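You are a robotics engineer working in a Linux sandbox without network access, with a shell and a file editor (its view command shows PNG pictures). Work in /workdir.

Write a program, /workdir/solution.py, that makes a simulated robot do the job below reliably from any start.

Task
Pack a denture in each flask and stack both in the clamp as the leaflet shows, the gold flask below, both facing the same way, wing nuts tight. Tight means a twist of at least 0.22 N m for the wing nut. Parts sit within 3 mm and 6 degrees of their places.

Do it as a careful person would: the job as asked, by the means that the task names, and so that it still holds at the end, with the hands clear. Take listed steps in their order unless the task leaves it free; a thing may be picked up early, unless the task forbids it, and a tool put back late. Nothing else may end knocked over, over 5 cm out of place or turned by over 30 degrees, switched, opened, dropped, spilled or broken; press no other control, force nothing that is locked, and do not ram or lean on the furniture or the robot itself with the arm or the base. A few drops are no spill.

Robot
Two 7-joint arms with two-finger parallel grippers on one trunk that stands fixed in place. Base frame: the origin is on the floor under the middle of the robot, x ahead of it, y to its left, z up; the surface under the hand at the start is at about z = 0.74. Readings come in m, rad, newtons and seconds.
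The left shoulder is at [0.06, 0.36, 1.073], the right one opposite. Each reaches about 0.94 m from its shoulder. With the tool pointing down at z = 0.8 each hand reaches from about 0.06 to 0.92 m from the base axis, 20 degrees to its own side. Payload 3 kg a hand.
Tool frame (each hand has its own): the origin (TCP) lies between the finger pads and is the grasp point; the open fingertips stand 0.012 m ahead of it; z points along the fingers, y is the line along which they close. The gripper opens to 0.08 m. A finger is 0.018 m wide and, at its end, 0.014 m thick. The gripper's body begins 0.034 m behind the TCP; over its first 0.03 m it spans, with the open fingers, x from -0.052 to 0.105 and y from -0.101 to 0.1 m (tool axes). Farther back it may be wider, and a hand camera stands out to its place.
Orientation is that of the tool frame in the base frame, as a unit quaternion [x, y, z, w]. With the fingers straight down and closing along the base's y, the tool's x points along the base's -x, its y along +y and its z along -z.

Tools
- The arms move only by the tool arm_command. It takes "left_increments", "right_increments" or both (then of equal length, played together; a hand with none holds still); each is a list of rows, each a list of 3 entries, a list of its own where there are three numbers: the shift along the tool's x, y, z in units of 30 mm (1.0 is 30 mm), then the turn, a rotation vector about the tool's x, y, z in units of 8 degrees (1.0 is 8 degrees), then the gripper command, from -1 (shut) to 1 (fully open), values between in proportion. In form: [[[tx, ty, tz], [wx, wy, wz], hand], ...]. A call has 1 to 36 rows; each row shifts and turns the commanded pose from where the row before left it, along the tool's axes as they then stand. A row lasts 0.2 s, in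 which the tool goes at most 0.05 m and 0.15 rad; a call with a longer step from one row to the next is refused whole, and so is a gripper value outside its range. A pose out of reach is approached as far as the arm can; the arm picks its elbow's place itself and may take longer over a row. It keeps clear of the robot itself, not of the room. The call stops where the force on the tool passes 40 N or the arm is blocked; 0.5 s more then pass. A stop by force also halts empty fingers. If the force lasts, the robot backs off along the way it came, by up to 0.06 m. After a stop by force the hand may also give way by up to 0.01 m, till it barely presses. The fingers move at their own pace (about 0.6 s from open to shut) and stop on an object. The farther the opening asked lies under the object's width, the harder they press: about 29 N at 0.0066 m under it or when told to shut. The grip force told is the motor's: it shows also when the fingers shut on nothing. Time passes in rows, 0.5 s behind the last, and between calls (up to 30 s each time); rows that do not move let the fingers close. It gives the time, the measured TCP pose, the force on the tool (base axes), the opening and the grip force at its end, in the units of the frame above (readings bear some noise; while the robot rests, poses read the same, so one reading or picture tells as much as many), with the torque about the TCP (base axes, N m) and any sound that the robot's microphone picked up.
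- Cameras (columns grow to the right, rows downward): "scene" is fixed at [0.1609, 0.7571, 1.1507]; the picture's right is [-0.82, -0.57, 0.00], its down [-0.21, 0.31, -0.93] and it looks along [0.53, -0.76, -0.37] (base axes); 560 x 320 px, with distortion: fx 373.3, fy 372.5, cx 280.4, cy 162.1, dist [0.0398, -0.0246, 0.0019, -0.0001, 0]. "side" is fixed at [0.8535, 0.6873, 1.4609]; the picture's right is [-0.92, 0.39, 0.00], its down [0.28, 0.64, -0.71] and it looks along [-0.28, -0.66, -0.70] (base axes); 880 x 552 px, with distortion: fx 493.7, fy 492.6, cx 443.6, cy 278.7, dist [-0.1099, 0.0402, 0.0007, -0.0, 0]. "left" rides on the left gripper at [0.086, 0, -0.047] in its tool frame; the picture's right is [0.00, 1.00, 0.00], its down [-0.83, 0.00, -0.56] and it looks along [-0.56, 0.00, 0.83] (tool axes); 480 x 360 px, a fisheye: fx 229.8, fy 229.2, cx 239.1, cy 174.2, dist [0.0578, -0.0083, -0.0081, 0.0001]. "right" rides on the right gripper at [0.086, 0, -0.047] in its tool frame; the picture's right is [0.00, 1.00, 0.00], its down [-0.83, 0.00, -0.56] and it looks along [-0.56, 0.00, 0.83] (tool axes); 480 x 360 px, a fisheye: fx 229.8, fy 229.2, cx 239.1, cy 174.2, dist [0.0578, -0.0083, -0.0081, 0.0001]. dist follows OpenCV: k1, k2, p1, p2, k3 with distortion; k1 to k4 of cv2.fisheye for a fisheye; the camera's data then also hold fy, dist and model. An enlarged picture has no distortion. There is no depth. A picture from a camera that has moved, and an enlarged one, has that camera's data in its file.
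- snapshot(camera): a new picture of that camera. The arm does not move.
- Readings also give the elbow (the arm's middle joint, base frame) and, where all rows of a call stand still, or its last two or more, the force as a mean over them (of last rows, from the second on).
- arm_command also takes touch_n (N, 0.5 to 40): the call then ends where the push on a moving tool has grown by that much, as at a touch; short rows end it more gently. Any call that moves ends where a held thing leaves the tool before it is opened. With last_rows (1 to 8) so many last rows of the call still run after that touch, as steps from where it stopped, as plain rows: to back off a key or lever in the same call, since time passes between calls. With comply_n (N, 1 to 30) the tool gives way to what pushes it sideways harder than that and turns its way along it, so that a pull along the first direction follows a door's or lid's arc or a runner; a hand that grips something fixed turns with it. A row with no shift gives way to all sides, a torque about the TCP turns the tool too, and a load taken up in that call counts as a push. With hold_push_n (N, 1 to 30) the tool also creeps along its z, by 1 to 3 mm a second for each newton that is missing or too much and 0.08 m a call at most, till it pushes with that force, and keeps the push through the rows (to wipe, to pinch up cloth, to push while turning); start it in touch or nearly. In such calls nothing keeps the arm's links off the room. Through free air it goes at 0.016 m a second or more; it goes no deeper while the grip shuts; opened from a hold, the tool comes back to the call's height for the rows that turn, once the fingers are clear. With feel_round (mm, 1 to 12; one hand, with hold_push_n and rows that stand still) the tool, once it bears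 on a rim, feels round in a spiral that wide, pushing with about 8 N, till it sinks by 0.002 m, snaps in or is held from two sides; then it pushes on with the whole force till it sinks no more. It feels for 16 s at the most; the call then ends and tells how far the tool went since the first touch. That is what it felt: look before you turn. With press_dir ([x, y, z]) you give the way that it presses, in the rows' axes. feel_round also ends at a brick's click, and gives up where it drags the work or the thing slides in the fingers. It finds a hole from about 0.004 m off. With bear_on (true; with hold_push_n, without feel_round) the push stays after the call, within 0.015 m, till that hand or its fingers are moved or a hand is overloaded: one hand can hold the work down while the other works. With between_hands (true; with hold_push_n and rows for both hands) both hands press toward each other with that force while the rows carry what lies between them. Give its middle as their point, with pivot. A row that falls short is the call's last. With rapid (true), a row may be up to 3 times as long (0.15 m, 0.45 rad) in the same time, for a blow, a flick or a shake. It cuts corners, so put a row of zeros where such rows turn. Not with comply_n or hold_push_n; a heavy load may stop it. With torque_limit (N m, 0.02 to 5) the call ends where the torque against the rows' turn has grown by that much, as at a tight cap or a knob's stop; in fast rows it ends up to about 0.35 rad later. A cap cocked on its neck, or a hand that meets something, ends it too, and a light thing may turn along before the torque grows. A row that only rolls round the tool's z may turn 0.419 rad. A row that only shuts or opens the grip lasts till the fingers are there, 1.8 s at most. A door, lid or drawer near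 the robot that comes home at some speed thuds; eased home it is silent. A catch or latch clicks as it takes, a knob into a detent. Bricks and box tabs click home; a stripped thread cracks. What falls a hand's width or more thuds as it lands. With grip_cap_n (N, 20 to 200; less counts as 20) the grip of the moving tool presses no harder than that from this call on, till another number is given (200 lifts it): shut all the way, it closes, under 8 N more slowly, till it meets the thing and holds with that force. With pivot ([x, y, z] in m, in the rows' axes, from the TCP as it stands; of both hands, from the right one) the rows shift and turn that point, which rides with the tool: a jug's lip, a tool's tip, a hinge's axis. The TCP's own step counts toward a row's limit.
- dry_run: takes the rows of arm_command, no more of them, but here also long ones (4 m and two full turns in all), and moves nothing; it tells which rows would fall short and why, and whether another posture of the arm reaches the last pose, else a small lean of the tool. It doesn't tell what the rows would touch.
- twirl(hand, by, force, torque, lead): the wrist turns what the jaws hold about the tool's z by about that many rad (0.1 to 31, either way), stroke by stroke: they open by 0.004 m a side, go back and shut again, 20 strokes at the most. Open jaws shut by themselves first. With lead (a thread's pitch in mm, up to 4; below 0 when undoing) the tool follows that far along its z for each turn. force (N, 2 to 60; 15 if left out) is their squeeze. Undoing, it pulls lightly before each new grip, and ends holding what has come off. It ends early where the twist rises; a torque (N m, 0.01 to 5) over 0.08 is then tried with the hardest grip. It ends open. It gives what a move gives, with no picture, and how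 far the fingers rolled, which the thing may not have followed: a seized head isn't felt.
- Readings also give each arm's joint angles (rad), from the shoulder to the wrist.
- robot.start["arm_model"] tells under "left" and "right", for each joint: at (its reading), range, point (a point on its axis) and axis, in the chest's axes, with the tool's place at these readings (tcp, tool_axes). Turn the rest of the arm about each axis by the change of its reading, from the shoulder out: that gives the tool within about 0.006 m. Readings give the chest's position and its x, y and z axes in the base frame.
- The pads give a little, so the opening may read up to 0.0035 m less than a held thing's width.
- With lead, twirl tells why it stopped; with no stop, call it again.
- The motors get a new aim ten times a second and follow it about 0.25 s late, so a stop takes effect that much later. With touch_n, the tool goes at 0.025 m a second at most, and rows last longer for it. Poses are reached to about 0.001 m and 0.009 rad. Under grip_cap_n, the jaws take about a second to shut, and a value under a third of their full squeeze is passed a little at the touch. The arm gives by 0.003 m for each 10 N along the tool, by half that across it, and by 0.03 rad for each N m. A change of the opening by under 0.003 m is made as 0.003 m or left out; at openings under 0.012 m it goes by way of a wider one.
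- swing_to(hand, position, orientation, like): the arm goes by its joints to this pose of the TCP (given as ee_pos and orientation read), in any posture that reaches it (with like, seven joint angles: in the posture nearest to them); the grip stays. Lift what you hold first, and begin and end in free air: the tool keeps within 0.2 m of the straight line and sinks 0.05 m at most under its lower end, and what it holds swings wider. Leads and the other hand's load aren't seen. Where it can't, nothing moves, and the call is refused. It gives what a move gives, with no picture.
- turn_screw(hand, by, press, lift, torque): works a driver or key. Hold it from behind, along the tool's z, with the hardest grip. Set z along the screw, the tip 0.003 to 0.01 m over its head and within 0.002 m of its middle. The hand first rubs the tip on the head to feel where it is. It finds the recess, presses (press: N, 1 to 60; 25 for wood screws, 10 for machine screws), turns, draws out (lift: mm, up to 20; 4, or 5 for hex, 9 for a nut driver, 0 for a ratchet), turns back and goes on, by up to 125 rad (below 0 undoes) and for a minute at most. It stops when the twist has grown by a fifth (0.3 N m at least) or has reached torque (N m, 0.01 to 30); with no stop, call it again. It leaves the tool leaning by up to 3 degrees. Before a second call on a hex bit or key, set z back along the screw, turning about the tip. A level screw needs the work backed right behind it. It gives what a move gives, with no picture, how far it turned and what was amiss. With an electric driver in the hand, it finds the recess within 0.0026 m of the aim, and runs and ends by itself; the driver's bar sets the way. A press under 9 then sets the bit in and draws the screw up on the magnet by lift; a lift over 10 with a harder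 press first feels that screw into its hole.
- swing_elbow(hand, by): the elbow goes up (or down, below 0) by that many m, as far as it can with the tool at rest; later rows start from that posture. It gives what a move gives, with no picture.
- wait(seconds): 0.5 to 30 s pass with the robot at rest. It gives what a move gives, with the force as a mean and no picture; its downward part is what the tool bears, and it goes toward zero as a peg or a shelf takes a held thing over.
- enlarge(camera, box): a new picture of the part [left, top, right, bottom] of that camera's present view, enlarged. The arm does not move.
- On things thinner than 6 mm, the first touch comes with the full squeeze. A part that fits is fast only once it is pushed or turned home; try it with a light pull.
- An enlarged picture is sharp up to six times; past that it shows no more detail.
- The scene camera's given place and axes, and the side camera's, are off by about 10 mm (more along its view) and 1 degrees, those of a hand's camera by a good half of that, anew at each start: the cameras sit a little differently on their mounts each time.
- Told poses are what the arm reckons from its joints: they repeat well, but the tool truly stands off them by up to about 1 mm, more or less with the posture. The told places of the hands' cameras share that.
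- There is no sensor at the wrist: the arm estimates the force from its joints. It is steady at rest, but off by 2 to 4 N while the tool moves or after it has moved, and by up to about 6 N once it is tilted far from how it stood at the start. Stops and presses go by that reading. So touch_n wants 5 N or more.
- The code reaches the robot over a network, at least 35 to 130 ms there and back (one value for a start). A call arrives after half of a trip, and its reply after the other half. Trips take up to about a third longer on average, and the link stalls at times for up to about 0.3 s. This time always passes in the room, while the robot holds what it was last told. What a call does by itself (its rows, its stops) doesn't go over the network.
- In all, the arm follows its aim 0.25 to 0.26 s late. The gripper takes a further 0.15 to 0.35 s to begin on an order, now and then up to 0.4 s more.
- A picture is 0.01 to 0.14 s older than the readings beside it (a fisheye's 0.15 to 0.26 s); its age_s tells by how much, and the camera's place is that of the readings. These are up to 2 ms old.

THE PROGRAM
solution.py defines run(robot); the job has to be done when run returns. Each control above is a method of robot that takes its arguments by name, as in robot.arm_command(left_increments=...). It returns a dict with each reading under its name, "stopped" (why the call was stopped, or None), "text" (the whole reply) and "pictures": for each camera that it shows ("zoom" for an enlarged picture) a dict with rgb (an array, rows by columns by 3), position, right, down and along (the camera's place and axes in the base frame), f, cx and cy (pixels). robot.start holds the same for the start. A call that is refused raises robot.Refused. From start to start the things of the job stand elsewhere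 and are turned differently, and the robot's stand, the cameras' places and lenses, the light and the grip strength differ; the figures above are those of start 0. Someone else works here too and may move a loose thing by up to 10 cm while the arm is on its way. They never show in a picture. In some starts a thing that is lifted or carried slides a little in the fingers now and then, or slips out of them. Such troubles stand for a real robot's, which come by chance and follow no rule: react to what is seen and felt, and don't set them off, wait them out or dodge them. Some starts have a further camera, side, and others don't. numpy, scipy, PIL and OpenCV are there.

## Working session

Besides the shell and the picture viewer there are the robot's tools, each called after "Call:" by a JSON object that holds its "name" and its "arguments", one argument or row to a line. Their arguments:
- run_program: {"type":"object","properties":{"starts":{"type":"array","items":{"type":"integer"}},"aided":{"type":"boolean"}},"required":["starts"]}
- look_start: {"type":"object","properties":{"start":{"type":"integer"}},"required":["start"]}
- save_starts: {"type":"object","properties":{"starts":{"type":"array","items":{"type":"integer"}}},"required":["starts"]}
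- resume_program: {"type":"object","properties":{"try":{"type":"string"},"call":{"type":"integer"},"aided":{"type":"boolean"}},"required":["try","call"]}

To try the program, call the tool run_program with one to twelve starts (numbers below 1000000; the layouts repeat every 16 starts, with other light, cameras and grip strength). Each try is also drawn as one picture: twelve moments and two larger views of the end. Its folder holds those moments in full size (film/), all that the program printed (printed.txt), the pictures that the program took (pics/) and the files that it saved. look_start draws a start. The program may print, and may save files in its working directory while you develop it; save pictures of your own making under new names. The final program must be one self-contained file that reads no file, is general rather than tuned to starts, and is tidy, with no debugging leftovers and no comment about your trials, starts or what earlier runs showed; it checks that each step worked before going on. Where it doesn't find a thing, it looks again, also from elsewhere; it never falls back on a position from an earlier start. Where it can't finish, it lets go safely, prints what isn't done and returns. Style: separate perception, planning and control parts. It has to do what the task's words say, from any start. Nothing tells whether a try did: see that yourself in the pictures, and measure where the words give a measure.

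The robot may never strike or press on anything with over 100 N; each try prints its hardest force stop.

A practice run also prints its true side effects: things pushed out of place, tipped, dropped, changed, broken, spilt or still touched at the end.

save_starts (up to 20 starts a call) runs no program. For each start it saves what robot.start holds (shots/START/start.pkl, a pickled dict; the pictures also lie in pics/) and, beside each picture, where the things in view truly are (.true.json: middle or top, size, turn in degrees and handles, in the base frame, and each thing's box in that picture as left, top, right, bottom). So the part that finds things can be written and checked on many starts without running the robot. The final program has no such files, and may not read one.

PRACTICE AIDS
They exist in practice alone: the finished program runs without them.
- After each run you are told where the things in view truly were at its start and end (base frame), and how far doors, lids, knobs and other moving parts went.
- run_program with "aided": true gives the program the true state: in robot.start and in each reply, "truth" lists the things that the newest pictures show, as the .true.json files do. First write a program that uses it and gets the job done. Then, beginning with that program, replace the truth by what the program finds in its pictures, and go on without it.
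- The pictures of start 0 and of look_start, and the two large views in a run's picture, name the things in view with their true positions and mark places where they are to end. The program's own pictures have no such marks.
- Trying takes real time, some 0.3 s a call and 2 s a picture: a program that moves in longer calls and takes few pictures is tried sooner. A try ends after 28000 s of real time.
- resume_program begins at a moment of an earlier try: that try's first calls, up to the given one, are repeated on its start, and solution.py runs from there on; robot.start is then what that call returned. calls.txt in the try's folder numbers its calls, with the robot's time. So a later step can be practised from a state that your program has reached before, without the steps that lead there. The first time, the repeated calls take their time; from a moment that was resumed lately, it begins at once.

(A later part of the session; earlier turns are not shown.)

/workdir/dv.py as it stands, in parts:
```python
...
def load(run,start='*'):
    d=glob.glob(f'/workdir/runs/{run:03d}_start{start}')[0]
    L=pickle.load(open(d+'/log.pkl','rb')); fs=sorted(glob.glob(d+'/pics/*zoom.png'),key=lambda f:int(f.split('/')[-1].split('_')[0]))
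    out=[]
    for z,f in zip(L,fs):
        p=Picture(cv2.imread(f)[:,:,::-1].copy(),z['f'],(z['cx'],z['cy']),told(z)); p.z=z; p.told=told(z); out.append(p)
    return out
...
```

```bash
cd /workdir && sed -n 1,330p src/50_job.py
```

```text
class Worker:
    """Finds, takes and sets down parts with both arms."""

    def __init__(self, robot):
        self.robot = robot
        self.arms = {side: Arm(robot, side) for side in SIDES}
        self.scene = Scene()
        self.surveys = 0
        self.handled = None         # the thing that was reached for last

    def call_arm(self, side):
        """An arm with the bench to itself."""
        for other in self.arms.values():
            if other.side != side:
                other.park()
        return self.arms[side]

    def survey(self):
        offset = 0.015 * (self.surveys % 3)
        self.surveys += 1
        self.scene.read_survey([triple for side in SIDES for triple in self.call_arm(side).survey(offset)])

    def unblocked(self, pictures, thing, absent=None):
        return [picture.variant(self.scene.blockers(thing, absent)) for picture in pictures]

    def check_load(self, arm):
        arm.check_load(self.scene.blockers(arm.load.thing))

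    def track(self, thing, pictures, span, floor=0.45):
        """Update a thing's pose from pictures. A level thing keeps its height."""
        pictures = self.unblocked(pictures, thing)
        level = tilt_of(thing.pose) < 4 * DEG
        yaws = (0, -6, 6) if span > 8 * MM and thing.kind.period else (0,)
        fit = locate(thing.kind.mesh, pictures, [thing.pose @ turn(z=yaw * DEG) for yaw in yaws],
                     (span, span, 2 * MM * (len(pictures) > 1)), FLAT_DOUBT if level else FREE_DOUBT, 2, (0, 0, 0))
        fit = plainest([polish(thing.kind.mesh, pictures, pose) for pose in (fit.pose, thing.pose)])
        if fit.score < floor:
            raise Mishap(f"the {thing.kind.name} isn't where it was")
        thing.pose = levelled(fit.pose, thing.pose[2, 3]) if level else fit.pose

    def view(self, point, radius):
        """Enlarged pictures of a place from two sides."""
        arm = self.call_arm("left" if point[1] > 0 else "right")
        arm.opening = 0.08
        x, y, _ = point - shoulder_of(arm.side)
        pictures = []
        for aside in (-0.05, 0.05):
            arm.travel(shift(*shoulder_of(arm.side)[:2], 1.01) @ turn(z=np.arctan2(y, x))
                       @ shift(np.clip(np.hypot(x, y) + 0.02, 0.34, 0.74), aside) @ DOWN)
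            pictures.append(arm.look(point[None], radius))
        return pictures

    def inspect(self, thing, span=8 * MM):
        """Whether a close look confirms a part near its place; it also settles how the part lies."""
        pictures = self.view(thing.middle, thing.kind.mesh.radius + span + 12 * MM)
        fit = fit_anyhow(thing.kind, self.unblocked(pictures, thing), thing.middle, (span, span, min(span, 20 * MM)))
        fit = polish(thing.kind.mesh, self.unblocked(pictures, thing), fit.pose)
        found = replace(thing, pose=grounded(fit.pose))
        beneath = [shows_through(found, other, self.unblocked(pictures, other, thing))
                   for other in self.scene.things if other is not thing and other.overlap(found) > 0.3]
        if fit.score < max([0.5, *beneath]) + 0.05 or colour_share(thing.kind, thing.colour, fit.pose, pictures) < 0.25:
            return False
        thing.pose = found.pose
        return True

    def pick(self, thing, pinch):
        """Take a thing, looking at it on the way down, and lift it clear of its neighbours."""
        arm, self.handled = self.call_arm(pinch.side), thing
        on_thing = inverse(thing.pose) @ pinch.tool
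        way_up = unit((0, 0, 1) - pinch.tool[2, 1] * pinch.tool[:3, 1])
        arm.opening = pinch.opening
        arm.travel(raised(pinch.tool, 0.1))
        self.track(thing, [arm.look_at(thing, 15 * MM)], 12 * MM)
        arm.move(nudged(thing.pose @ on_thing, 0.03 * way_up), step=0.015)
        self.track(thing, [arm.look_at(thing)], 4 * MM)
        goal = thing.pose @ on_thing
        arm.settle(nudged(goal, 0.022 * way_up), 0.8 * MM)
        arm.move(goal, step=0.004, touch_n=9)
        if distance(arm.tool, goal) > 2.5 * MM:
            raise Mishap(f"something is in the way of the {thing.kind.name}")
        arm.open_to(0)
        if not -4.5 < arm.gap / MM - pinch.grip.width < 5:
            raise Mishap(f"the fingers missed the {thing.kind.name}")
        arm.load = Load(thing, pinch.grip, inverse(arm.tool) @ goal @ pinch.held)
        arm.move(nudged(goal, 0.02 * way_up), step=0.005)
        arm.move(raised(arm.tool, 0.04), step=0.015)
        self.check_load(arm)
        return arm

    def lower(self, arm, target, force):
        """Lower the load onto its target. Returns how far above it the load came to rest."""
        arm.move(raised(arm.tool, target[2, 3] - arm.load.thing.pose[2, 3] - 2.5 * MM), step=0.0025, touch_n=force)
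        return arm.load.thing.pose[2, 3] - target[2, 3]

    def insert(self, arm, seat):
        """Lower the load into its seat, feeling round for the way in where it catches."""
        for _ in range(3):
            if self.lower(arm, seat, 12) < 2.8 * MM:
                return
            arm.send([np.eye(4)] * 2, hold_push_n=8, feel_round=3)
            arm.move(raised(arm.tool, 2 * MM))
        raise Mishap(f"the {arm.load.thing.kind.name} won't go home")

    def let_go(self, arm):
        arm.open_to(release_opening(arm.load.grip))
        arm.move(raised(arm.tool, 0.03), step=0.01)

    def put_down(self, arm):
        """Stand the load on a bare place of the table, as nearly upright as can be."""
        thing, grip, held = arm.load.thing, arm.load.grip, arm.load.pose
        _, place = resting_places(arm.side, thing.kind, grip, held, self.scene.obstacles(thing)).best(arm.side, grip, held)
        if place is None:
            raise Mishap(f"no room for the {thing.kind.name}")
        arm.travel(raised(place @ inverse(held), 0.06))
        self.lower(arm, place, 8)
        self.let_go(arm)
        thing.pose = place

    def set_aside(self, thing):
        """Bring a thing to a bare place, to take it again from there."""
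        pinch = plan_pinch(thing, self.scene.obstacles(thing),
                           lambda side, pinch, limit: landings(thing.kind, pinch.grip, pinch.held)[0][1])
        if pinch is None:
            raise Mishap(f"no way to take the {thing.kind.name}")
        self.put_down(self.pick(thing, pinch))
        if not self.inspect(thing, 20 * MM):
            raise Mishap(f"the {thing.kind.name} isn't where it was put")

    def empty_hands(self):
        for arm in self.arms.values():
            if arm.load:
                arm.move(raised(arm.tool, 0.03), step=0.005)
                with suppress(Mishap):
                    self.check_load(arm)
                self.put_down(arm)
            elif arm.opening == 0:
                arm.open_to(arm.gap + 8 * MM)


# =============================================================================
# The job
# =============================================================================

class Job(Worker):
    ATTEMPTS = 5

    def __init__(self, robot):
        super().__init__(robot)
        self.steps = leaflet_steps()
        self.done = False

    def post(self, index):
        return Thing(POST, "silver", self.scene.clamp.pose @ shift((2 * index - 1) * POST_X * MM, 0, POST_HEIGHT * MM))

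    def support_of(self, step):
        return self.scene.stack[-step.support] if step.support else self.scene.clamp

    def seat_of(self, step, posts=None):
        seat = raised(self.support_of(step).pose, step.rise * MM)
        if step.posts:
            tips = np.array([post.pose[:3, 3] for post in posts or map(self.post, step.posts)])
            x, y, _ = tips[-1] - tips[0]
            seat = shift(*tips.mean(0)[:2], seat[2, 3]) @ turn(z=np.arctan2(y, x))
        return seat

    def targets(self, thing, seat):
        """The first flask may face either way."""
        return twins(thing.kind if self.scene.stack else CLAMP, seat)

    def find(self, step):
        """A loose part for this step; small ones are confirmed from near by."""
        while True:
            fitting = [thing for thing in self.scene.loose + self.scene.doubtful
                       if thing.kind is step.kind and thing.colour == step.colour]
            if not fitting or self.scene.clamp is None:
                raise Mishap(f"no {step.kind.name if self.scene.clamp else CLAMP.name} in sight")
            thing = fitting[0]
            if not thing.kind.small:
                return thing
            (self.scene.loose if thing in self.scene.loose else self.scene.doubtful).remove(thing)
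            if self.inspect(thing):
                self.scene.loose.append(thing)
                return thing

    def fetch(self, step):
        """Take a part so that it can go to its seat. Returns the arm, and the turn of the seat that suits it."""
        thing, seat = self.find(step), self.seat_of(step)
        rider = self.scene.rider_of(thing)
        if rider and self.inspect(rider):
            self.set_aside(rider)
        for _ in range(4):
            obstacles = self.scene.obstacles(thing)
            places = Places(self.targets(thing, seat), obstacles)
            pinch = tilt_of(thing.pose) < 8 * DEG and plan_pinch(thing, obstacles, places.cost, thing.kind is NUT)
            if pinch:
                return self.pick(thing, pinch), inverse(seat) @ places.best(pinch.side, pinch.grip, pinch.held)[1]
            self.set_aside(thing)
        raise Mishap(f"no way to bring the {thing.kind.name} to its seat")

    def choose_release(self, arm, seat):
        """The pose in which to let the load go for its seat, given how it sits in the fingers."""
        thing = arm.load.thing
        poses = [(pose, cost + 3 * np.linalg.norm(turn_between(thing.pose, pose))) for pose, cost in self.targets(thing, seat)]
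        _, target = Places(poses, self.scene.obstacles(thing), 0).best(arm.side, arm.load.grip, arm.load.pose)
        if target is None:
            raise Mishap(f"the {thing.kind.name} sits badly in the fingers")
        return target

    def aim_at_stack(self, arm, step, twist):
        """Hold a flask's part just over its seat, and return the pose in which to let it go."""
        support = self.support_of(step)

        def hover(height):
            return raised(self.seat_of(step) @ twist @ inverse(arm.load.pose), height)

        arm.travel(at_least(hover(0), arm.clear_height(hover(0))))
        self.check_load(arm)
        self.find_clamp(arm)
        pictures = [arm.look_at(support)]
        twist = inverse(self.seat_of(step)) @ self.choose_release(arm, self.seat_of(step))
        arm.move(at_least(hover(0), max(arm.tool[2, 3], arm.clear_height(hover(0)))))
        arm.creep(hover((step.entry + 55) * MM))
        self.track(support, pictures + [arm.look_at(support)], 5 * MM, 0.33)
        arm.creep(hover((step.entry + 10) * MM))
        self.check_load(arm)
        arm.creep(hover((step.entry + 5) * MM))
        arm.settle(hover((step.entry + 3) * MM))
        return self.seat_of(step) @ twist

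    def find_clamp(self, arm):
        clamp = self.scene.clamp
        before = clamp.pose
        self.track(clamp, [arm.look(apply(before, CLAMP.mesh.corners * (1, 1, 0.1)), 10 * MM)], 10 * MM, 0.35)
        after, clamp.pose = clamp.pose, before
        if distance(before, after) > 3 * MM or abs(yaw_of(inverse(before) @ after)) > 1.5 * DEG:
            self.scene.move_clamp(after)

    def aim_at_posts(self, arm, step, twist):
        """Hold a part just over the tips of its posts, and return its seat as measured."""
        posts = [self.post(index) for index in step.posts]

        def hover(height, aside=0.0):
            seat = self.seat_of(step, posts) @ twist
            return raised(seat, posts[0].pose[2, 3] + height - seat[2, 3]) @ inverse(arm.load.pose) @ shift(y=aside)

        pictures = []
        for way in (-1, 1):
            (arm.move if pictures else arm.travel)(hover(0.025, way * (36 + 0.7 * arm.load.grip.width) * MM))
            pictures.append([arm.look_at(post) for post in posts])
        for post, pair in zip(posts, zip(*pictures)):
            self.track(post, pair, 6 * MM, 0.3)
        arm.move(hover(0.01), step=0.025)
        self.check_load(arm)
        arm.settle(hover(0.003))
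        return self.seat_of(step, posts) @ twist

    def book_if_seated(self, thing, step):
        """Count a part to the stack if it lies in its seat."""
        seat = nearest_twin(thing.kind if self.scene.stack else CLAMP, self.seat_of(step), thing.pose)
        if distance(thing.pose, seat) > (6 if step.posts else 4) * MM or np.linalg.norm(turn_between(thing.pose, seat)) > \
                (12 if thing.kind.small else 5) * DEG:
            return False
        thing.pose = levelled(thing.pose, seat[2, 3])
        self.scene.loose.remove(thing)
        self.scene.stack.append(thing)
        return True

    def look_back(self, arm, thing, seat):
        """See how a part lies that was let go on the stack."""
        thing.pose = seat
        pictures = [arm.look_at(thing)]
        arm.move(raised(arm.tool, 0.06))
        pictures = self.unblocked(pictures + [arm.look_at(thing)], thing)
        fits = [locate(thing.kind.mesh, pictures, [seat], [4 * MM] * 3, doubt) for doubt in (FLAT_DOUBT, FREE_DOUBT)]
        fit = plainest([polish(thing.kind.mesh, pictures, fit.pose) for fit in fits], 0.08)
        if fit.score < 0.4:
            raise Mishap(f"the {thing.kind.name} doesn't show in its seat")
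        thing.pose = fit.pose

    def fit_part(self, step):
        arm, twist = self.fetch(step)
        thing = arm.load.thing
        aim = self.aim_at_posts if step.posts else self.aim_at_stack
        target = aim(arm, step, twist)
        self.insert(arm, target)
        self.let_go(arm)
        self.look_back(arm, thing, target if step.posts else nearest_twin(CLAMP, self.seat_of(step), target))
        if not self.book_if_seated(thing, step):
            raise Mishap(f"the {thing.kind.name} isn't seated")

    def face_nut(self, arm, nut):
        """Bring the open fingers round a nut, and see how high it stands and where its wings point."""
        tool, _ = plan_stroke(arm.side, nut.pose)
        arm.opening = 0.048
        near = distance(arm.tool, tool) < 5 * MM
        if not near:
            arm.travel(raised(tool, 0.028))
        pictures = self.unblocked([arm.look_at(nut, 14 * MM)], nut)
        fit = locate(NUT.mesh, pictures, [nut.pose @ turn(z=yaw * DEG) for yaw in range(-90, 90, 10)],
                     (MM, MM, 4 * MM), [0.2 * MM, 0.2 * MM, 5 * MM, 0.3 * DEG, 0.3 * DEG, 10 * DEG], pivot=(0, 0, 0))
        if fit.score < 0.45:
            raise Mishap("the wing nut isn't on its post")
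        nut.pose = shift(*nut.pose[:2, 3], fit.pose[2, 3]) @ turn(z=yaw_of(fit.pose))
        if not near:
            arm.move(raised(plan_stroke(arm.side, nut.pose)[0], 0.028))

    def stroke(self, arm, nut, pace, torque):
        """Turn a nut as far as the wrist goes in one call. Returns whether it resisted with the torque."""
        self.face_nut(arm, nut)
        tool, angle = plan_stroke(arm.side, nut.pose)
        arm.settle(tool, 0.6 * MM)
        arm.open_to(0)
        before = arm.tool
        count = min(round(angle / pace), 36)
        arm.send([turn(z=pace) @ shift(z=THREAD_LEAD * pace)] * count, torque_limit=torque)
        resisted = "torque" in (arm.reply["stopped"] or "")
        turned = wrap(yaw_of(inverse(before) @ arm.tool) - 2) + 2
        nut.pose = nut.pose @ turn(z=-turned) @ shift(z=-THREAD_LEAD * turned)
        arm.open_to(0.048)
        return resisted

    def tighten(self):
        """Run both nuts down, then tighten them by turns so that the bar stays level."""
        arm = self.call_arm("left" if self.scene.clamp.middle[1] > 0 else "right")
        washers, nuts = self.scene.stack[-4:-2], self.scene.stack[-2:]
        for washer, nut in zip(washers, nuts):
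            for _ in range(14):
                if nut.pose[2, 3] < washer.pose[2, 3] + WASHER.height + 2 * MM or self.stroke(arm, nut, 18 * DEG, 0.5):
                    break
        for pace, torque in ((5 * DEG, 0.4), (1.8 * DEG, 0.65)):
```

```bash
cd /workdir && sed -n 331,800p src/50_job.py
```

```text
            if not any(all([self.stroke(arm, nut, pace, torque) for nut in nuts]) for _ in range(12)):
                raise Mishap("the wing nuts don't get tight")

    @property
    def step(self):
        return self.steps[len(self.scene.stack)] if len(self.scene.stack) < len(self.steps) else None

    def retrieve(self, thing):
        """Look for the part last handled where it would have come to rest. Returns whether it is there."""
        on_clamp = thing.overlap(self.scene.clamp) > 0.3 and thing.kind is self.step.kind
        for floor in [self.seat_of(self.step)[2, 3]] * on_clamp + [TABLE_Z]:
            thing.pose = raised(thing.pose, floor + thing.kind.mesh.middle[2] + 15 * MM - thing.middle[2])
            if self.inspect(thing, 30 * MM):
                if on_clamp and not self.book_if_seated(thing, self.step):
                    self.set_aside(thing)
                return True
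        return False

    def recover(self, thorough):
        self.empty_hands()
        if not (self.handled in self.scene.loose and self.retrieve(self.handled)) or thorough:
            self.survey()

    def advance(self):
        """Do the next thing that is due."""
        for side, arm in self.arms.items():
            if arm.mount is NOMINAL_MOUNT:
                self.call_arm(side).calibrate()
        if not self.surveys:
            self.survey()
        if self.step:
            self.fit_part(self.step)
        else:
            self.tighten()
            self.done = True

    def work(self):
        """Go through the leaflet; after a mishap, empty the hands, look again and retry."""
        troubles, shaken = Counter(), False
        while not self.done and troubles[len(self.scene.stack)] < self.ATTEMPTS:
            try:
                if shaken and self.surveys:
                    self.recover(thorough=troubles[len(self.scene.stack)] > 1)
                shaken = False
                self.advance()
            except (Mishap, self.robot.Refused) as mishap:
                print(f"Trouble: {mishap}.")
                troubles[len(self.scene.stack)] += 1
                shaken = True

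    def withdraw(self):
        for move in (self.empty_hands, *(arm.park for arm in self.arms.values())):
            with suppress(Mishap, self.robot.Refused):
                move()

    def report(self):
        if self.done:
            return "Both flasks are packed and clamped, and the wing nuts are tight."
        missing = [f"fit the {step.colour} {step.kind.name}" for step in self.steps[len(self.scene.stack):]]
        return f"Not done: {', '.join(missing + ['tighten the wing nuts'])}."


def run(robot):
    job = Job(robot)
    job.work()
    job.withdraw()
    print(job.report())
```

```bash
cd /workdir && cat src/24_survey.py src/26_stereo.py src/28_scene.py
```

```text
BENCH = np.array([(0.26, -0.52), (0.98, 0.52)])      # the part of the table that is searched
CHART_CELL = 1.5 * MM
FLAT_DOUBT = [5 * MM, 5 * MM, 0.5 * MM, 0.05 * DEG, 0.05 * DEG, 5 * DEG]
FREE_DOUBT = [4 * MM] * 3 + [15 * DEG] * 3


@dataclass(eq=False)
class Thing:
    kind: Kind
    colour: str
    pose: np.ndarray
    score: float = 0.0
    failures: tuple = ()        # poses of the tool in which it couldn't be taken

    @property
    def middle(self):
        return apply(self.pose, self.kind.mesh.middle)

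    @property
    def footprint(self):
        return cv2.convexHull((apply(self.pose, self.kind.mesh.corners)[:, :2] / MM).astype(np.float32))

    def overlap(self, other):
        """The share of the smaller footprint that the other one covers."""
        shared = cv2.intersectConvexConvex(self.footprint, other.footprint)[0]
        return shared / min(cv2.contourArea(self.footprint), cv2.contourArea(other.footprint))


def colour_masks(rgb):
    red, green, blue = np.moveaxis(np.log(rgb.astype(np.float32) + 8), -1, 0)
    warm, yellow = red - green, green - blue
    return {"gold": (yellow > 0.27) & (yellow > 1.5 * warm) & (warm > -0.05),
            "red": (warm > 0.25) & (warm > 2 * yellow),
            "blue": (warm + yellow < -0.22),
            "silver": (abs(warm) < 0.2) & (abs(yellow) < 0.22),
            "any": np.ones(warm.shape, bool)}


def colour_share(kind, colour, pose, pictures):
    """The share of a part's surface that shows the colour; glare in some of the pictures is allowed for."""
    radius, height = kind.swatch
    points = apply(pose, np.c_[circle(radius), np.full(24, height)] * MM)
    shares = [0.0]
    for picture in best_views(pictures, pose[:3, 3], 0.02, 6):
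        columns, rows = np.round(picture.project(points[picture.visible(points, picture.blockers)])).astype(int).T
        if len(rows) > 5:
            shares.append(colour_masks(picture.rgb[rows, columns])[colour].mean())
    return max(shares)


def best_views(pictures, point, radius, count=4):
    """A few pictures that show a place whole, from near by and from different sides."""
    rim = point + np.c_[circle(radius, count=8), np.zeros(8)]
    merits = {picture: picture.contains(picture.project(rim)).mean() - np.linalg.norm(picture.eye - point)
              for picture in pictures if picture.contains(picture.project(point))}
    chosen = []
    while merits and len(chosen) < count:
        chosen.append(max(merits, key=merits.get))
        del merits[chosen[-1]]
        for picture in merits:
            merits[picture] -= 0.1 * (distance(picture.pose, chosen[-1].pose) < 0.07)
    return chosen


def level_maps(picture, z, cell, reach):
    """A picture's edges laid on a level over the bench: nearness maps, coverage, and the first cell's index."""
    height, width = picture.size
    frame = (picture.on_level(np.array([(0, 0), (width, 0), (width, height), (0, height)]), z)[:, :2] - BENCH[0]) / cell
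    limit = ((BENCH[1] - BENCH[0]) / cell).astype(int)
    first = np.clip(frame.min(0).astype(int), 0, limit - 2)
    size = tuple(np.clip(frame.max(0).astype(int), first + 2, limit) - first)[::-1]
    places, normals, weights = (part[picture.edges[2] > 0.15] for part in picture.edges)
    points = picture.on_level(places, z)[:, :2]
    tangents = picture.on_level(places + normals @ [[0, 1], [-1, 0]], z)[:, :2] - points
    covered = cv2.fillConvexPoly(np.zeros(size, np.float32), np.round(frame - first).astype(np.int32), 1)
    maps = nearness_maps((points - BENCH[0]) / cell - first, tangents @ [[0, 1], [-1, 0]], size, reach)
    return maps, covered, first


def match_outline(maps, points, normals):
    """The mean edge nearness under an outline (in cells), for each place of its origin."""
    height, width = maps.shape[1:]
    pad = int(abs(points).max()) + 1
    votes = np.zeros((height + 2 * pad, width + 2 * pad), np.float32)
    for (x, y), index in zip(pad - np.round(points).astype(int), direction_bins(normals)):
        votes[y:y + height, x:x + width] += maps[index]
    return votes[pad:-pad, pad:-pad] / len(points)


def peaks(values, apart, floor, count):
    """Column and row of the highest separate peaks."""
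    values, found = values.copy(), []
    while len(found) < count and values.max() > floor:
        found.append(cv2.minMaxLoc(values)[3])
        cv2.circle(values, found[-1], int(apart), 0, -1)
    return np.array(found, int).reshape(-1, 2)


def flat_guesses(kind, pictures):
    """Likely poses of a part that stands on the table, from the outline of its upper face."""
    size = ((BENCH[1] - BENCH[0]) / CHART_CELL).astype(int)[::-1]
    chart, seen = np.zeros((EDGE_BINS, *size), np.float32), np.full(size, 0.1, np.float32)
    for picture in pictures:
        maps, covered, (left, top) = level_maps(picture, TABLE_Z + kind.level * MM, CHART_CELL, 3.0)
        window = np.s_[..., top:top + covered.shape[0], left:left + covered.shape[1]]
        chart[window] += maps
        seen[window] += covered
    chart /= np.maximum(seen, 1)
    points, directions, _ = kind.mesh.edge_points(np.array([0, 0, 9.0]), 2 * MM)
    on_face = np.flatnonzero(abs(points[:, 2] - kind.level * MM) < 1.5 * MM)
    on_face = on_face[np.linspace(0, len(on_face) - 1, 48).astype(int)]
    best, best_yaw = np.zeros(size, np.float32), np.zeros(size)
    for yaw in kind.yaws(np.pi / round(kind.mesh.radius / (1.6 * MM))):
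        match = match_outline(chart, apply(turn(z=yaw), points[on_face])[:, :2] / CHART_CELL,
                              apply(turn(z=yaw + np.pi / 2), directions[on_face]))
        best_yaw[match > best] = yaw
        best = np.maximum(best, match)
    return [shift(*(BENCH[0] + cell * CHART_CELL), TABLE_Z) @ turn(z=best_yaw[cell[1], cell[0]])
            for cell in peaks(best, 20, 0.3, 3 * len(kind.colours) + 2)]


def ring_spots(picture, z):
    """Places where a picture shows a washer's two rims, level or leaning, with the strength of each."""
    maps, _, first = level_maps(picture, z, MM, 2.2)
    rims = np.vstack([circle(11.7, count=24), circle(5.1, count=14)])
    best = 0
    for squash, angle in [(1, 0)] + list(itertools.product((0.85, 0.7, 0.55), np.arange(6) * np.pi / 6)):
        spin = turn(z=angle)[:2, :2].T
        best = np.maximum(best, match_outline(maps, rims * (1, squash) @ spin, rims * (squash, 1) @ spin))
    return [(np.r_[BENCH[0] + (cell + first) * MM, z], best[cell[1], cell[0]]) for cell in peaks(best, 10, 0.45, 6)]


def colour_spots(picture, colour, z, known):
    """Places where a picture shows a small patch of the colour that no known thing accounts for."""
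    mask = colour_masks(cv2.blur(picture.rgb, (3, 3)))[colour].astype(np.float32)
    for thing in known:
        if thing.colour == colour and picture.contains(picture.project(thing.middle), -150):
            hull = cv2.convexHull(np.round(picture.project(apply(thing.pose, thing.kind.mesh.corners))).astype(np.int32))
            cv2.fillConvexPoly(mask, hull, 0)
            cv2.polylines(mask, [hull], True, 0, 5)
    size = 7 * MM * picture.focal / (picture.eye[2] - z)
    patch = cv2.GaussianBlur(mask, (0, 0), size) - cv2.GaussianBlur(mask, (0, 0), 2.5 * size)
    pixels = peaks(patch, 3 * size, 0.15, 8)
    return list(zip(picture.on_level(pixels, z), patch[pixels[:, 1], pixels[:, 0]]))


def stances(kind, tilts):
    """A part's attitudes, as turns about its middle; tilts are (degrees, number of directions) pairs."""
    turns = [turn(z=way) @ turn(x=tilt * DEG) @ turn(z=yaw - way) for tilt, count in tilts
             for way in np.arange(count) * 2 * np.pi / count for yaw in kind.yaws((15 if kind.small else 8) * DEG)]
    return [way @ shift(*-kind.mesh.middle) for way in turns]


def odd_stances(kind):
    """Ways in which a part may lean or lie."""
    if kind is NUT:
        return stances(NUT, [(22, 6)]) + [turn(z=way * DEG) @ turn(x=tilt * DEG) @ shift(*-NUT.mesh.middle)
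                                          for way in range(0, 360, 15) for tilt in (105, 180)]
    tilts = {WASHER: [(20, 6), (38, 10), (55, 12)], SPRING: [(20, 6), (90, 24)], DISC: [(18, 6), (36, 10)]}
    return stances(kind, tilts.get(kind, [(13, 6), (27, 10)]))


def fit_anyhow(kind, pictures, middle, span):
    """Fit a part near a point, standing upright if that explains the pictures."""
    upright = locate(kind.mesh, pictures, [shift(*middle) @ way for way in stances(kind, [(0, 1)])], span,
                     FREE_DOUBT[:3] + [0.05 * DEG] * 2 + FREE_DOUBT[5:], tries=2)
    if upright.score > 0.8:
        return upright
    other = locate(kind.mesh, pictures, [shift(*middle) @ way for way in odd_stances(kind)], span, FREE_DOUBT, tries=4)
    leaning = tilt_of(other.pose) > (6 if kind.small else 3.5) * DEG
    return other if other.score > upright.score + (0.03 if kind.small else 0.06) and leaning else upright


def shows_through(cover, thing, pictures):
    """How well the pictures confirm those edges of a thing that a cover would hide."""
    outlines = []
    for picture in pictures:
        outline = picture.visible_edges(thing.kind.mesh, thing.pose)
        covered = ~picture.visible(apply(thing.pose, outline[0]), apply(cover.pose, cover.kind.mesh.triangles))
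        outlines.append([part[covered] for part in outline])
    return edge_score(pictures, outlines, thing.pose)


def small_fits(kind, pictures, known, z=TABLE_Z + 10 * MM):
    spots = [spot for picture in pictures for spot in
             (ring_spots(picture, z) if kind is WASHER else colour_spots(picture, kind.colours[0], z, known))]
    tried = []
    for point, _ in sorted(spots, key=lambda spot: -spot[1]):
        probe = Thing(kind, "", shift(*point))
        taken = any(probe.overlap(thing) > 0.7 for thing in known if thing.kind not in (BOARD, CLAMP, DISC))
        on_bench = (point[:2] > BENCH[0]).all() and (point[:2] < BENCH[1]).all()
        if on_bench and not taken and len(tried) < 10 and all(np.linalg.norm(point - old) > 14 * MM for old in tried):
            tried.append(point)
            views = best_views(pictures, point, 20 * MM)
            if views:
                yield fit_anyhow(kind, views, point, [10 * MM] * 3)


def flat_fits(kind, pictures):
    for guess in flat_guesses(kind, pictures[::3] if len(pictures) > 12 else pictures):
        views = best_views(pictures, guess[:3, 3], min(kind.mesh.radius, 0.08), 3)
        if views and max(colour_share(kind, colour, guess, pictures) for colour in kind.colours) > 0.3:
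            yaws = {BOARD: (0, 180), DENTURE: range(0, 360, 10)}.get(kind, (0,))
            yield locate(kind.mesh, views, [guess @ turn(z=yaw * DEG) for yaw in yaws], (5 * MM, 5 * MM, 0), FLAT_DOUBT)


def grounded(pose):
    """A pose put flat on the table if it nearly is."""
    return levelled(pose, TABLE_Z) if tilt_of(pose) < 4 * DEG and pose[2, 3] < TABLE_Z + 3 * MM else pose


def candidates(kind, pictures, known):
    """All that looks like a part of this kind."""
    for fit in small_fits(kind, pictures, known) if kind.small else flat_fits(kind, pictures):
        colour = next((colour for colour in kind.colours if colour_share(kind, colour, fit.pose, pictures) > 0.4), None)
        if colour:
            yield Thing(kind, colour, grounded(fit.pose), fit.score)


def stereo_points(main, others):
    """Points on whatever has edges or print, found by laying the pictures on level after level."""
    def grey(picture):
        return cv2.pyrDown(np.sqrt(picture.rgb.mean(2, dtype=np.float32) + 20))

    def mean(image):
        return cv2.blur(image, (7, 7))

    image, sources = grey(main), [grey(other) for other in others]
    height, width = image.shape
    frame = np.float32([(0, 0), (width, 0), (width, height), (0, height)])
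    variance = mean(image * image) - mean(image) ** 2
    depth = main.eye[2] - TABLE_Z
    levels = main.eye[2] - 1 / np.linspace(1 / (depth + 0.01), 1 / (depth - 0.22), 90)
    matches = np.ones((len(levels), height, width), np.float32)
    for match, z in zip(matches, levels):
        for other, source in zip(others, sources):
            warp = cv2.getPerspectiveTransform(np.float32(other.project(main.on_level(2 * frame, z)) / 2), frame)
            laid = cv2.warpPerspective(source, warp, (width, height))
            spread = np.maximum(variance * (mean(laid * laid) - mean(laid) ** 2), 1e-6)
            alike = (mean(image * laid) - mean(image) * mean(laid)) / np.sqrt(spread)
            np.minimum(match, alike * (cv2.erode(laid, np.ones((9, 9))) > 0), out=match)
    best = matches.argmax(0)
    rival = np.where(abs(np.arange(len(levels))[:, None, None] - best) > 5, matches, 0).max(0)
    on_edge = np.hypot(cv2.Sobel(image, -1, 1, 0), cv2.Sobel(image, -1, 0, 1)) > 1.5
    sure = (matches.max(0) > np.maximum(0.86, rival + 0.08)) & (variance > 0.04) & (matches[0] != 0)
    index = cv2.filterSpeckles(np.where(sure, best, -9).astype(np.int16), -9, 60, 2)[0]
    rows, columns = np.nonzero((index >= 0) & on_edge)
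    return main.on_level(2.0 * np.c_[columns, rows], levels[index[rows, columns], None])


def highest(points, cell):
    """The highest of the points in each square of a grid."""
    points = points[np.argsort(-points[:, 2], kind="stable")]
    return points[np.unique(np.round(points[:, :2] / cell) @ (1e4, 1), return_index=True)[1]]


class Scene:
    """What is known of the bench."""

    def __init__(self):
        self.clamp = None
        self.stack = []                     # parts fitted in the clamp
        self.loose = []                     # parts still to fit, and the peg board
        self.doubtful = []                  # further things that look like small parts
        self.clutter = np.zeros((0, 3))     # points on everything else

    @property
    def things(self):
        return ([self.clamp] if self.clamp else []) + self.stack + self.loose

    def move_clamp(self, pose):
        if self.clamp is None:
            self.clamp = Thing(CLAMP, "any", pose)
        change = nearest_twin(CLAMP, pose, self.clamp.pose) @ inverse(self.clamp.pose)
        for thing in [self.clamp] + self.stack:
            thing.pose = change @ thing.pose

    def read_survey(self, triples):
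        """Replace what is known of the clamp's place and the loose things by what the triples of pictures show."""
        pictures = [picture for triple in triples for picture in triple]
        self.loose, self.doubtful = [], []
        self.read_clamp(pictures)
        for kind in KINDS:
            wanted = list(kind.colours)
            for thing in self.stack:
                if thing.kind is kind:
                    wanted.remove(thing.colour)
            found = list(candidates(kind, pictures, self.things)) if wanted else []
            for thing in sorted(found, key=lambda thing: -thing.score):
                rivals = [other for other in self.things + self.doubtful if other.kind.small == kind.small]
                if thing.score < (0.35 if kind.small else 0.6) or any(thing.overlap(other) > 0.6 for other in rivals):
                    continue
                if thing.colour in wanted:
                    wanted.remove(thing.colour)
                    self.loose.append(thing)
                elif kind.small:
                    self.doubtful.append(thing)
        self.read_clutter(np.vstack([stereo_points(triple[0], triple[1:]) for triple in triples]))

    def read_clamp(self, pictures):
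        loaded = replace(CLAMP, screens=[triangle for thing in self.stack for triangle in
                                         apply(inverse(self.clamp.pose) @ thing.pose, thing.kind.mesh.triangles)])
        fits = [fit for fit in flat_fits(loaded, pictures) if fit.score > 0.55]
        if fits:
            self.move_clamp(grounded(max(fits, key=lambda fit: fit.score).pose))

    def read_clutter(self, points):
        """Keep the points that belong to no known thing."""
        points = points[points[:, 2] > TABLE_Z + 6 * MM]
        if self.things:
            known = np.vstack([apply(thing.pose, thing.kind.mesh.surface) for thing in self.things])
            points = points[cKDTree(known[:, :2]).query(points[:, :2])[0] > 14 * MM]
        points = highest(points, 5 * MM)
        company = cKDTree(points).query_ball_point(points, 12 * MM, return_length=True)
        self.clutter = points[(company > 3) | (points[:, 2] > TABLE_Z + 25 * MM)]

    def obstacles(self, without=None):
        """Points on top of everything, and columns under the high ones."""
        tops = highest(np.vstack([self.clutter] + [apply(thing.pose, thing.kind.mesh.surface)
                                                   for thing in self.things if thing is not without]), 3 * MM)
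        columns = (highest(tops, 6 * MM)[:, None] - np.outer(np.arange(1, 16), (0, 0, 0.014))).reshape(-1, 3)
        return np.vstack([tops, columns[columns[:, 2] > TABLE_Z + 0.008]])

    def blockers(self, subject, absent=None):
        """The triangles of the things that may hide the subject."""
        return [apply(thing.pose, thing.kind.mesh.triangles) for thing in self.things
                if thing not in (subject, absent) and not (subject.kind is POST and thing.kind is CLAMP)
                and np.linalg.norm(thing.middle - subject.middle) < thing.kind.mesh.radius + 0.1]

    def rider_of(self, thing):
        """A small part that rests on the thing, if there is one."""
        return next((other for other in self.loose
                     if other.kind.small and not thing.kind.small and other.overlap(thing) > 0.03), None)


def nearest_twin(kind, pose, reference):
    """Of the poses in which a part looks the same, the one turned most like the reference."""
    angle = yaw_of(inverse(pose) @ reference)
    return pose @ turn(z=angle - wrap(angle, kind.period) if kind.period else angle)
```

```bash
cd /workdir && cat t9.py t5.py dv.py ed.py mk.py; cat src/15_shapes.py | sed -n 1,114p; python - <<'E'
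import pickle
s=pickle.load(open('shots/0/start.pkl','rb'))
print(s['arm_model']['left']['range'], s['arm_model']['right']['range'])
E
```

```text
from dv import *
import sys
d=lambda p:p and '%s %.0f lean %.0f'%(p.side[0],p.cost,np.arccos(-p.tool[2,2])/DEG)
def get(st,xy):
    sc=scene(st); sc.read_clutter(sc.clutter); x=min(sc.loose,key=lambda t:np.linalg.norm(t.middle[:2]*1000-xy)+999*(not t.kind.small))
    sc.loose=[t for t in sc.loose if t is x or t.kind in (BOARD,NUT) or t.kind is WASHER and x.kind is SPRING]; return sc,x
def sw(sc,x):
    t=time.time(); s=plan_sweep(x,sc.obstacles(x)); return s and (s[0][0],(s[1][:3,3]*1000).round(),((s[2]-s[1])[:2,3]*1000).round(),s[1][:3,2],'%.0fs'%(time.time()-t))
if sys.argv[1]=='a':
  for st,xy in ((2,(912,-189)),(7,(804,102)),(13,(791,-82)),(13,(845,18))):
    sc,x=get(st,xy); t=time.time(); print(st,x.kind.name,d(plan_detour(x,sc.obstacles(x))),'%.0fs'%(time.time()-t),sw(sc,x),flush=True)
for st,xy in ((13,(845,18)),) if sys.argv[1]=='a' else ((15,(855,-6)),):
  for m in ((0,42),(0,-42),(-30,-30),(-30,30),(-42,0),(0,-80),(0,80),(-20,-100)):
    sc,x=get(st,xy); b=sc.loose[0]; m=np.r_[m,0]/1000; dr=plan_drag(b,sc.obstacles(b),m)
    for t in (b,x): t.pose=nudged(t.pose,m)
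    print(st,m,'drag',d(dr),'then',d(plan_detour(x,sc.obstacles(x))),flush=True)
from dv import *
import sys,os
for st in map(int,sys.argv[1:]):
    J=Job.__new__(Job); sc=J.scene=scene(st); sc.read_clutter(sc.clutter); out=[]; t=time.time()
    d=lambda tr:f"{tr.side[0]}{tr.cost:.0f}/{np.arccos(-tr.tool[2,2].clip(-1))/DEG:.0f}"+(lambda a:'s%.0f'%a if a>1 else '')(np.linalg.norm(turn_between(th.pose,tr.tool@tr.held))/DEG) if tr else 'NONE'
    def aside(x):
        global th; o,th=th,x
        ob=sc.obstacles(x); p=plan_detour(x,ob); s=d(p)
        if p: q=resting_places(p.side,x.kind,p.grip,p.held,ob).best(p.side,p.grip,p.held)[1]; s+='t%.0f'%(tilt_of(q)/DEG); x.pose=levelled(q,TABLE_Z)
        th=o; return s
    for step in leaflet_steps():
        th=next(x for x in sc.loose if x.kind is step.kind and x.colour==step.colour); seat=J.seat_of(step); s=th.kind.name.split()[-1][:3]+'(%.0f,%.0f):'%tuple(th.middle[:2]*1000)
        r=sc.rider_of(th)
        if r: s+='R'+aside(r)+' '
        for k in range(2):
            ob=sc.obstacles(th); P=Places(J.targets(th,seat),ob); tr=tilt_of(th.pose)<8*DEG and plan_pinch(th,ob,P.cost,th.kind is NUT)
            if tr or k: break
            s+='D'+aside(th)+'>'
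        if not tr or tr.cost>9 or s[-1]!=':': out.append(s+d(tr))
        th.pose=nearest_twin(CLAMP,seat,P.best(tr.side,tr.grip,tr.held)[1]) if tr else seat; sc.loose.remove(th); sc.stack.append(th)
    print(st,f'{time.time()-t:.0f}s',*out,flush=True)
from lib import *
import pickle,glob,json,time
from mont import mont
np.set_printoptions(precision=3,suppress=True,linewidth=200)
def told(z): return pose_of(Rotation.from_matrix(np.stack([z['right'],z['down'],z['along']],1)).as_matrix(),z['position'])
def load(run,start='*'):
    d=glob.glob(f'/workdir/runs/{run:03d}_start{start}')[0]
    L=pickle.load(open(d+'/log.pkl','rb')); fs=sorted(glob.glob(d+'/pics/*zoom.png'),key=lambda f:int(f.split('/')[-1].split('_')[0]))
    out=[]
    for z,f in zip(L,fs):
        p=Picture(cv2.imread(f)[:,:,::-1].copy(),z['f'],(z['cx'],z['cy']),told(z)); p.z=z; p.told=told(z); out.append(p)
    return out
def draw(p,items=(),edges=False,k=2,gamma=0.75):
    im=cv2.resize((255*(p.rgb[:,:,::-1]/255.)**gamma).astype(np.uint8),None,fx=k,fy=k,interpolation=cv2.INTER_CUBIC)
    if edges:
        for (x,y),w in zip(p.edges[0],p.edges[2]): im[int((y+.5)*k),int((x+.5)*k)]=(255,int(255*(1-w)),0)
    for mesh,pose in items:
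        pts,_,c=p.visible_edges(mesh,pose)
        for (x,y),cc in zip(p.project(apply(pose,pts)),c):
            X,Y=int((x+.5)*k),int((y+.5)*k); im[Y-(k>1):Y+1,X-(k>1):X+1]=(0,0,255) if cc else (0,200,0)
    return im
def ortho(p,pose,half,res=0.2):
    n=int(2*half/res); g=(np.arange(n)-n/2+.5)*res*MM; X,Y=np.meshgrid(g,-g)
    uv=p.project(apply(pose,np.dstack([X,Y,0*X]))).astype(np.float32)
    im=cv2.remap(p.rgb[:,:,::-1].copy(),uv[...,0],uv[...,1],cv2.INTER_CUBIC)
    im=(255*(im/255.)**0.75).astype(np.uint8)
    for a in range(-int(half//10)*10,int(half)+1,10):
        for b in range(-int(half//10)*10,int(half)+1,10):
            cv2.drawMarker(im,(int(n/2+a/res),int(n/2-b/res)),(0,0,255),cv2.MARKER_CROSS,9 if a==0 and b==0 else 3)
    return im
def vec(x): return shift(*(np.array(x[:3])*MM))@turn(*(np.array(x[3:6])*DEG))
def unvec(T): return np.r_[T[:3,3]/MM,Rotation.from_matrix(T[:3,:3]).as_rotvec()/DEG]
MOUNT0=vec([85.8,0,-47.4,-26.81,-26.81,87.08])
def survey(st):
    C=pickle.load(open('/workdir/tmp/mounts.pkl','rb')); out=[]
    for p in load(8+(st>7),st):
        if p.z['tag']=='survey':
            p.tool=pose_of((p.told@inverse(MOUNT0))[:3,:3],p.z['ee']); p.pose=p.tool@C[st,p.z['side']]; out.append(p)
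    return out
def truth(st):
    T={}
    for f in glob.glob(f'/workdir/shots/{st}/pics/*.true.json'):
        for t in json.load(open(f))['things']: T[t['name'],tuple(t['centre'])]=t
    return list(T.values())
def mosaic(S,x=(0.28,0.96),y=(-0.52,0.56),res=1.0,z=0.745):
    X,Y=np.meshgrid(np.arange(*x,res*MM),np.arange(*y,res*MM),indexing='ij'); P=np.dstack([X,Y,0*X+z])
    best=np.full(X.shape,9.); M=np.zeros(X.shape+(3,),np.uint8)
    for p in S:
        uv=p.project(P).astype(np.float32); d=np.hypot(X-p.eye[0],Y-p.eye[1])+9*~p.contains(uv,0)
        im=cv2.remap(p.rgb[:,:,::-1].copy(),uv[...,0],uv[...,1],cv2.INTER_LINEAR); m=d<best; M[m]=im[m]; best[m]=d[m]
    return (255*(M/255.)**0.75).astype(np.uint8)
def calibrated(run,st):
    C=pickle.load(open('/workdir/tmp/mounts.pkl','rb')); L=load(run,st)
    for p in L:
        p.tool=pose_of((p.told@inverse(MOUNT0))[:3,:3],p.z['ee']); p.pose=p.cam=p.tool@C[st,p.z['side']]
        p.blockers=apply(p.tool,np.concatenate([PALM.triangles,Mesh(finger_faces(p.z['gap'])).triangles]))
    return L
def kind_of(name): return next(k for k in KINDS if k.name.split()[-1] in name)
def true_things(st):
    return [Thing(kind_of(t['name']),'',shift(*t['centre'][:2],.74)@turn(z=t['yaw']*DEG)@shift(y=-.001*('denture' in t['name']))) for t in truth(st) if not kind_of(t['name']).small]
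def scene(st):
    T,cl=pickle.load(open(f'/workdir/tmp/scene{st}.pkl','rb')); sc=Scene(); T=[Thing(((CLAMP,)+KINDS)[k],c,p,s) for k,c,p,s in T]; sc.clamp=T[0]; sc.loose=T[1:]; sc.clutter=cl; return sc
def state(pat,k=0):
    import lib
    f=sorted(glob.glob('/workdir/runs/'+pat),key=lambda f:int(f[:-4].split('_')[-1]))[k]
    u=pickle.Unpickler(open(f,'rb')); u.persistent_load=lambda k:None if k=='ROBOT' else getattr(lib,k); return u.load()
def topview(sc,x=(0.28,1.02),y=(-0.56,0.56),res=1.6,extra=()):
    im=np.full((int((x[1]-x[0])*1000/res),int((y[1]-y[0])*1000/res),3),255,np.uint8); P=sc.obstacles(); P=P[np.argsort(P[:,2])]
    col=cv2.applyColorMap(np.clip((P[:,2]-.74)/.21*255,0,255).astype(np.uint8)[:,None],cv2.COLORMAP_JET)[:,0]
    px=lambda p:(int((p[1]-y[0])*1000/res),int((p[0]-x[0])*1000/res))
    for p,c in zip(P,col): cv2.circle(im,px(p),1,c.tolist(),-1)
    for p in extra: cv2.circle(im,px(p),1,(255,0,255),-1)
    return im
def sub(f,a,b,n=1):
    f='/workdir/src/'+f; s=open(f).read(); assert s.count(a)>=1,(f,a[:60]); assert n==0 or s.count(a)==n,(f,a[:60],s.count(a)); open(f,'w').write(s.replace(a,b))
def span(f,a,b,new):
    f='/workdir/src/'+f; s=open(f).read(); i=s.index(a); j=s.index(b,i+1) if b else len(s); open(f,'w').write(s[:i]+new+s[j:])
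"""mk.py [stop=K] [state=runs/X/state_..pkl] [extra=dev/foo.py]: dev build of solution.py"""
import sys,glob,base64,zlib
a=dict(x.split('=') for x in sys.argv[1:])
lib=''.join(open(f).read() for f in sorted(glob.glob('/workdir/src/*.py'))); open('/workdir/lib.py','w').write(lib)
s=lib+open('/workdir/dev/wrap.py').read(); st=None; call=0
if 'state' in a:
    f=sorted(glob.glob(a['state']))[0]; st=base64.b64encode(zlib.compress(open(f,'rb').read())); call=int(f[:-4].split('_')[-1]); print(f,'call',call)
s+=f"_STOP={a.get('stop',99)}\n_CALL={call}\n_STATE={st}\n"+(open(a['extra']).read() if 'extra' in a else '')
open('/workdir/solution.py','w').write(s); compile(s,'s','exec')
def finger_faces(gap):
    """Both fingers in the tool frame."""
    def section(half_width, inner, outer, z):
        return np.array([(half_width, inner, z), (half_width, outer, z), (-half_width, outer, z),
                         (-half_width, inner, z)]) + (0, gap / MM / 2, 0)
    pad = [section(8.94, 0.5, 9.42, -6.3), section(8.94, 0.5, 9.42, 9.3)]
    plate = [section(8.94, 9.44, 14.35, -6.3), section(8.94, 9.44, 14.25, 9.3)]
    shank = [section(10.3, 17.6, 25.35, -37), section(10.3, 17.6, 25.35, -23), section(8.94, 8.1, 15.6, -6.31)]
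    root = [section(10.3, 11.6, 17.58, -37), section(10.3, 11.6, 17.58, -24.4), section(10.3, 13.1, 15.7, -23)]
    faces = skin(pad) + skin(plate) + skin(shank) + skin(root)
    return faces + [face * (-1, -1, 1) for face in faces]


FLASK_OUTLINE = mirrored([(11, -42), (29, -35), (41, -21), (46, -4), (46, 32), (36, 42)])
RIDGE_OUTLINE = mirrored([(8, -22), (19, -13), (25, 0), (26, 19), (21, 24)])
GUM_OUTLINE = inset(RIDGE_OUTLINE, -2.8)
POST_X = 62.0
POST_HEIGHT = 205.5


def boss_faces(foot, top):
    return loft(clipped_box(32.8, 14.8, 3), [(0, foot), (0, top - 1.4), (1.4, top)], (False, True))


def ring_faces(profile):
    """A closed profile of (radius, height) pairs, turned about the z axis."""
    return skin([np.c_[circle(radius), np.full(24, z)] for radius, z in profile + profile[:1]], (False, False))


def clamp_faces():
    faces = loft(clipped_box(164, 103.6, 14), [(0, 0), (0, 13), (1, 14)]) + boss_faces(14, 21.6)
    for x in (-POST_X, POST_X):
        profile = [(-4, 14), (-4, 18.4), (0, 18.4), (0, POST_HEIGHT - 1), (1, POST_HEIGHT)]
        faces += loft(circle(3.95, x, 0, 16), profile, (False, True))
    return faces


def board_faces():
    faces = loft(clipped_box(164, 76, 4), [(0, 0), (0, 9.8)])
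    for (x, y), side in itertools.product([(42, -20), (22, 20), (66, 20)], (-1, 1)):
        faces += loft(circle(3.1, side * x, y, 16), [(0, 9.8), (0, 17.3)], (False, True))
    return faces


def bottom_faces():
    wall = [(0, 0), (0, 26.4), (0.6, 27), (3, 27), (3, 32.2), (4, 33.2), (5.3, 33.2), (6.2, 32.3), (8.2, 13)]
    return (loft(FLASK_OUTLINE, wall, (False, False))
            + loft(circle(20.4), [(-1, 13), (0, 12), (0, 8.7)], (False, False))
            + loft(clipped_box(34, 16, 3.3), [(0, 8.7), (0, 0)], (False, False)))


def bar_faces():
    faces = loft(clipped_box(159.7, 39.7, 9), [(0, 0), (0, 11.6)])
    for x in (-POST_X, POST_X):
        faces += loft(circle(4.8, x), [(0, 11.61), (0, 0)], (False, False))
    return faces


def nut_faces():
    x, z = np.array([(8.3, 2.6), (14.9, 5.3), (18.1, 16.7), (16.8, 19), (11.4, 19.9), (7.1, 12)]).T
    wing = skin([np.c_[x, np.full(6, y), z] for y in (1.85, -1.85)])
    return ring_faces([(4.3, 0), (9, 0), (7.4, 12), (4.3, 12)]) + wing + [face * (-1, -1, 1) for face in wing]


@dataclass(eq=False)
class Kind:
    """A sort of part. Its frame stands on its foot, with y toward a flask's flat side."""
    name: str
    faces: list
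    level: float            # height of the face that shows best from above, mm
    period: float           # turn after which it looks the same; 0 if round
    swatch: tuple           # radius and height at which its colour shows, mm
    colours: tuple          # one entry for each piece of this kind
    screens: tuple = ()     # triangles round parts whose edges aren't drawn

    @cached_property
    def mesh(self):
        return Mesh(self.faces, self.screens)

    @property
    def height(self):
        return self.mesh.corners[:, 2].max()

    @property
    def small(self):
        return self in (SPRING, WASHER, NUT)

    def yaws(self, step):
        return np.arange(0, self.period - 1e-6, step) if self.period else [0.0]


CLAMP = Kind("clamp", clamp_faces(), 13.5, np.pi, (35, 14), ("any",))
BOARD = Kind("peg board", board_faces(), 9.8, 2 * np.pi, (15, 10), ("any",))
BOTTOM = Kind("flask bottom", bottom_faces(), 33, 2 * np.pi, (27, 13), ("gold", "silver"))
TOP = Kind("flask top", loft(FLASK_OUTLINE, [(0, 0), (0, 35.5), (0.5, 36), (5.6, 36), (6.6, 35), (6.6, 28)]),
           36, 2 * np.pi, (41, 36), ("gold", "silver"))
LID = Kind("flask lid", loft(FLASK_OUTLINE, [(8, 0), (7, 1), (7, 6.8), (0, 6.8), (0, 10.6), (1, 11.6)])
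           + boss_faces(11.6, 19.3), 11, 2 * np.pi, (30, 11.6), ("gold", "silver"))
DISC = Kind("knock-out disc", loft(circle(20, count=32), [(0.45, 0.55), (0, 4)])
            + loft(circle(6), [(0, 4), (0, 12.3), (1, 13.3)], (False, True)), 4, 0, (15, 4), ("gold", "gold"))
MOULD = Kind("plaster mould", loft(FLASK_OUTLINE, [(9.4, 0), (8.4, 1), (7, 19)])
             + loft(RIDGE_OUTLINE, [(0, 19), (0.7, 25.9), (1.1, 26.3)], (False, True)),
             19, 2 * np.pi, (12, 26), ("gold", "gold"))
DENTURE = Kind("denture", loft(GUM_OUTLINE, [(0, 0), (0.8, 9)]), 9, 2 * np.pi, (8, 10), ("red", "red"),
               Mesh(loft(GUM_OUTLINE, [(4, 9.1), (6, 16)])).triangles)
BAR = Kind("pressure bar", bar_faces(), 11.6, np.pi, (12, 12), ("blue",))
SPRING = Kind("spring", ring_faces([(5.2, 0), (8.95, 0), (8.95, 22), (5.2, 22)]), 22, 0, (7, 15), ("red", "red"))
WASHER = Kind("washer", ring_faces([(5.1, 0), (11.3, 0), (11.95, 0.65), (11.95, 6.35), (11.3, 7), (5.1, 7)]),
              7, 0, (8.5, 7), ("silver", "silver"))
NUT = Kind("wing nut", nut_faces(), 12, np.pi, (6, 9), ("gold", "gold"))
POST = Kind("post", loft(circle(3.95), [(0, -45), (0, -1), (1, 0)], (False, True)), 0, 0, (2, 0), ("silver", "silver"))
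KINDS = (BOARD, BOTTOM, TOP, LID, MOULD, DENTURE, BAR, DISC, SPRING, NUT, WASHER)


[[-2.86234, 2.86234], [-1.72788, 1.72788], [-2.86234, 2.86234], [0.10472, 3.03687], [-2.86234, 2.86234], [-0.57596, 3.12414], [-3.64774, 2.07694]] [[-2.86234, 2.86234], [-1.72788, 1.72788], [-2.86234, 2.86234], [0.10472, 3.03687], [-2.86234, 2.86234], [-0.57596, 3.12414], [-3.64774, 2.07694]]
```

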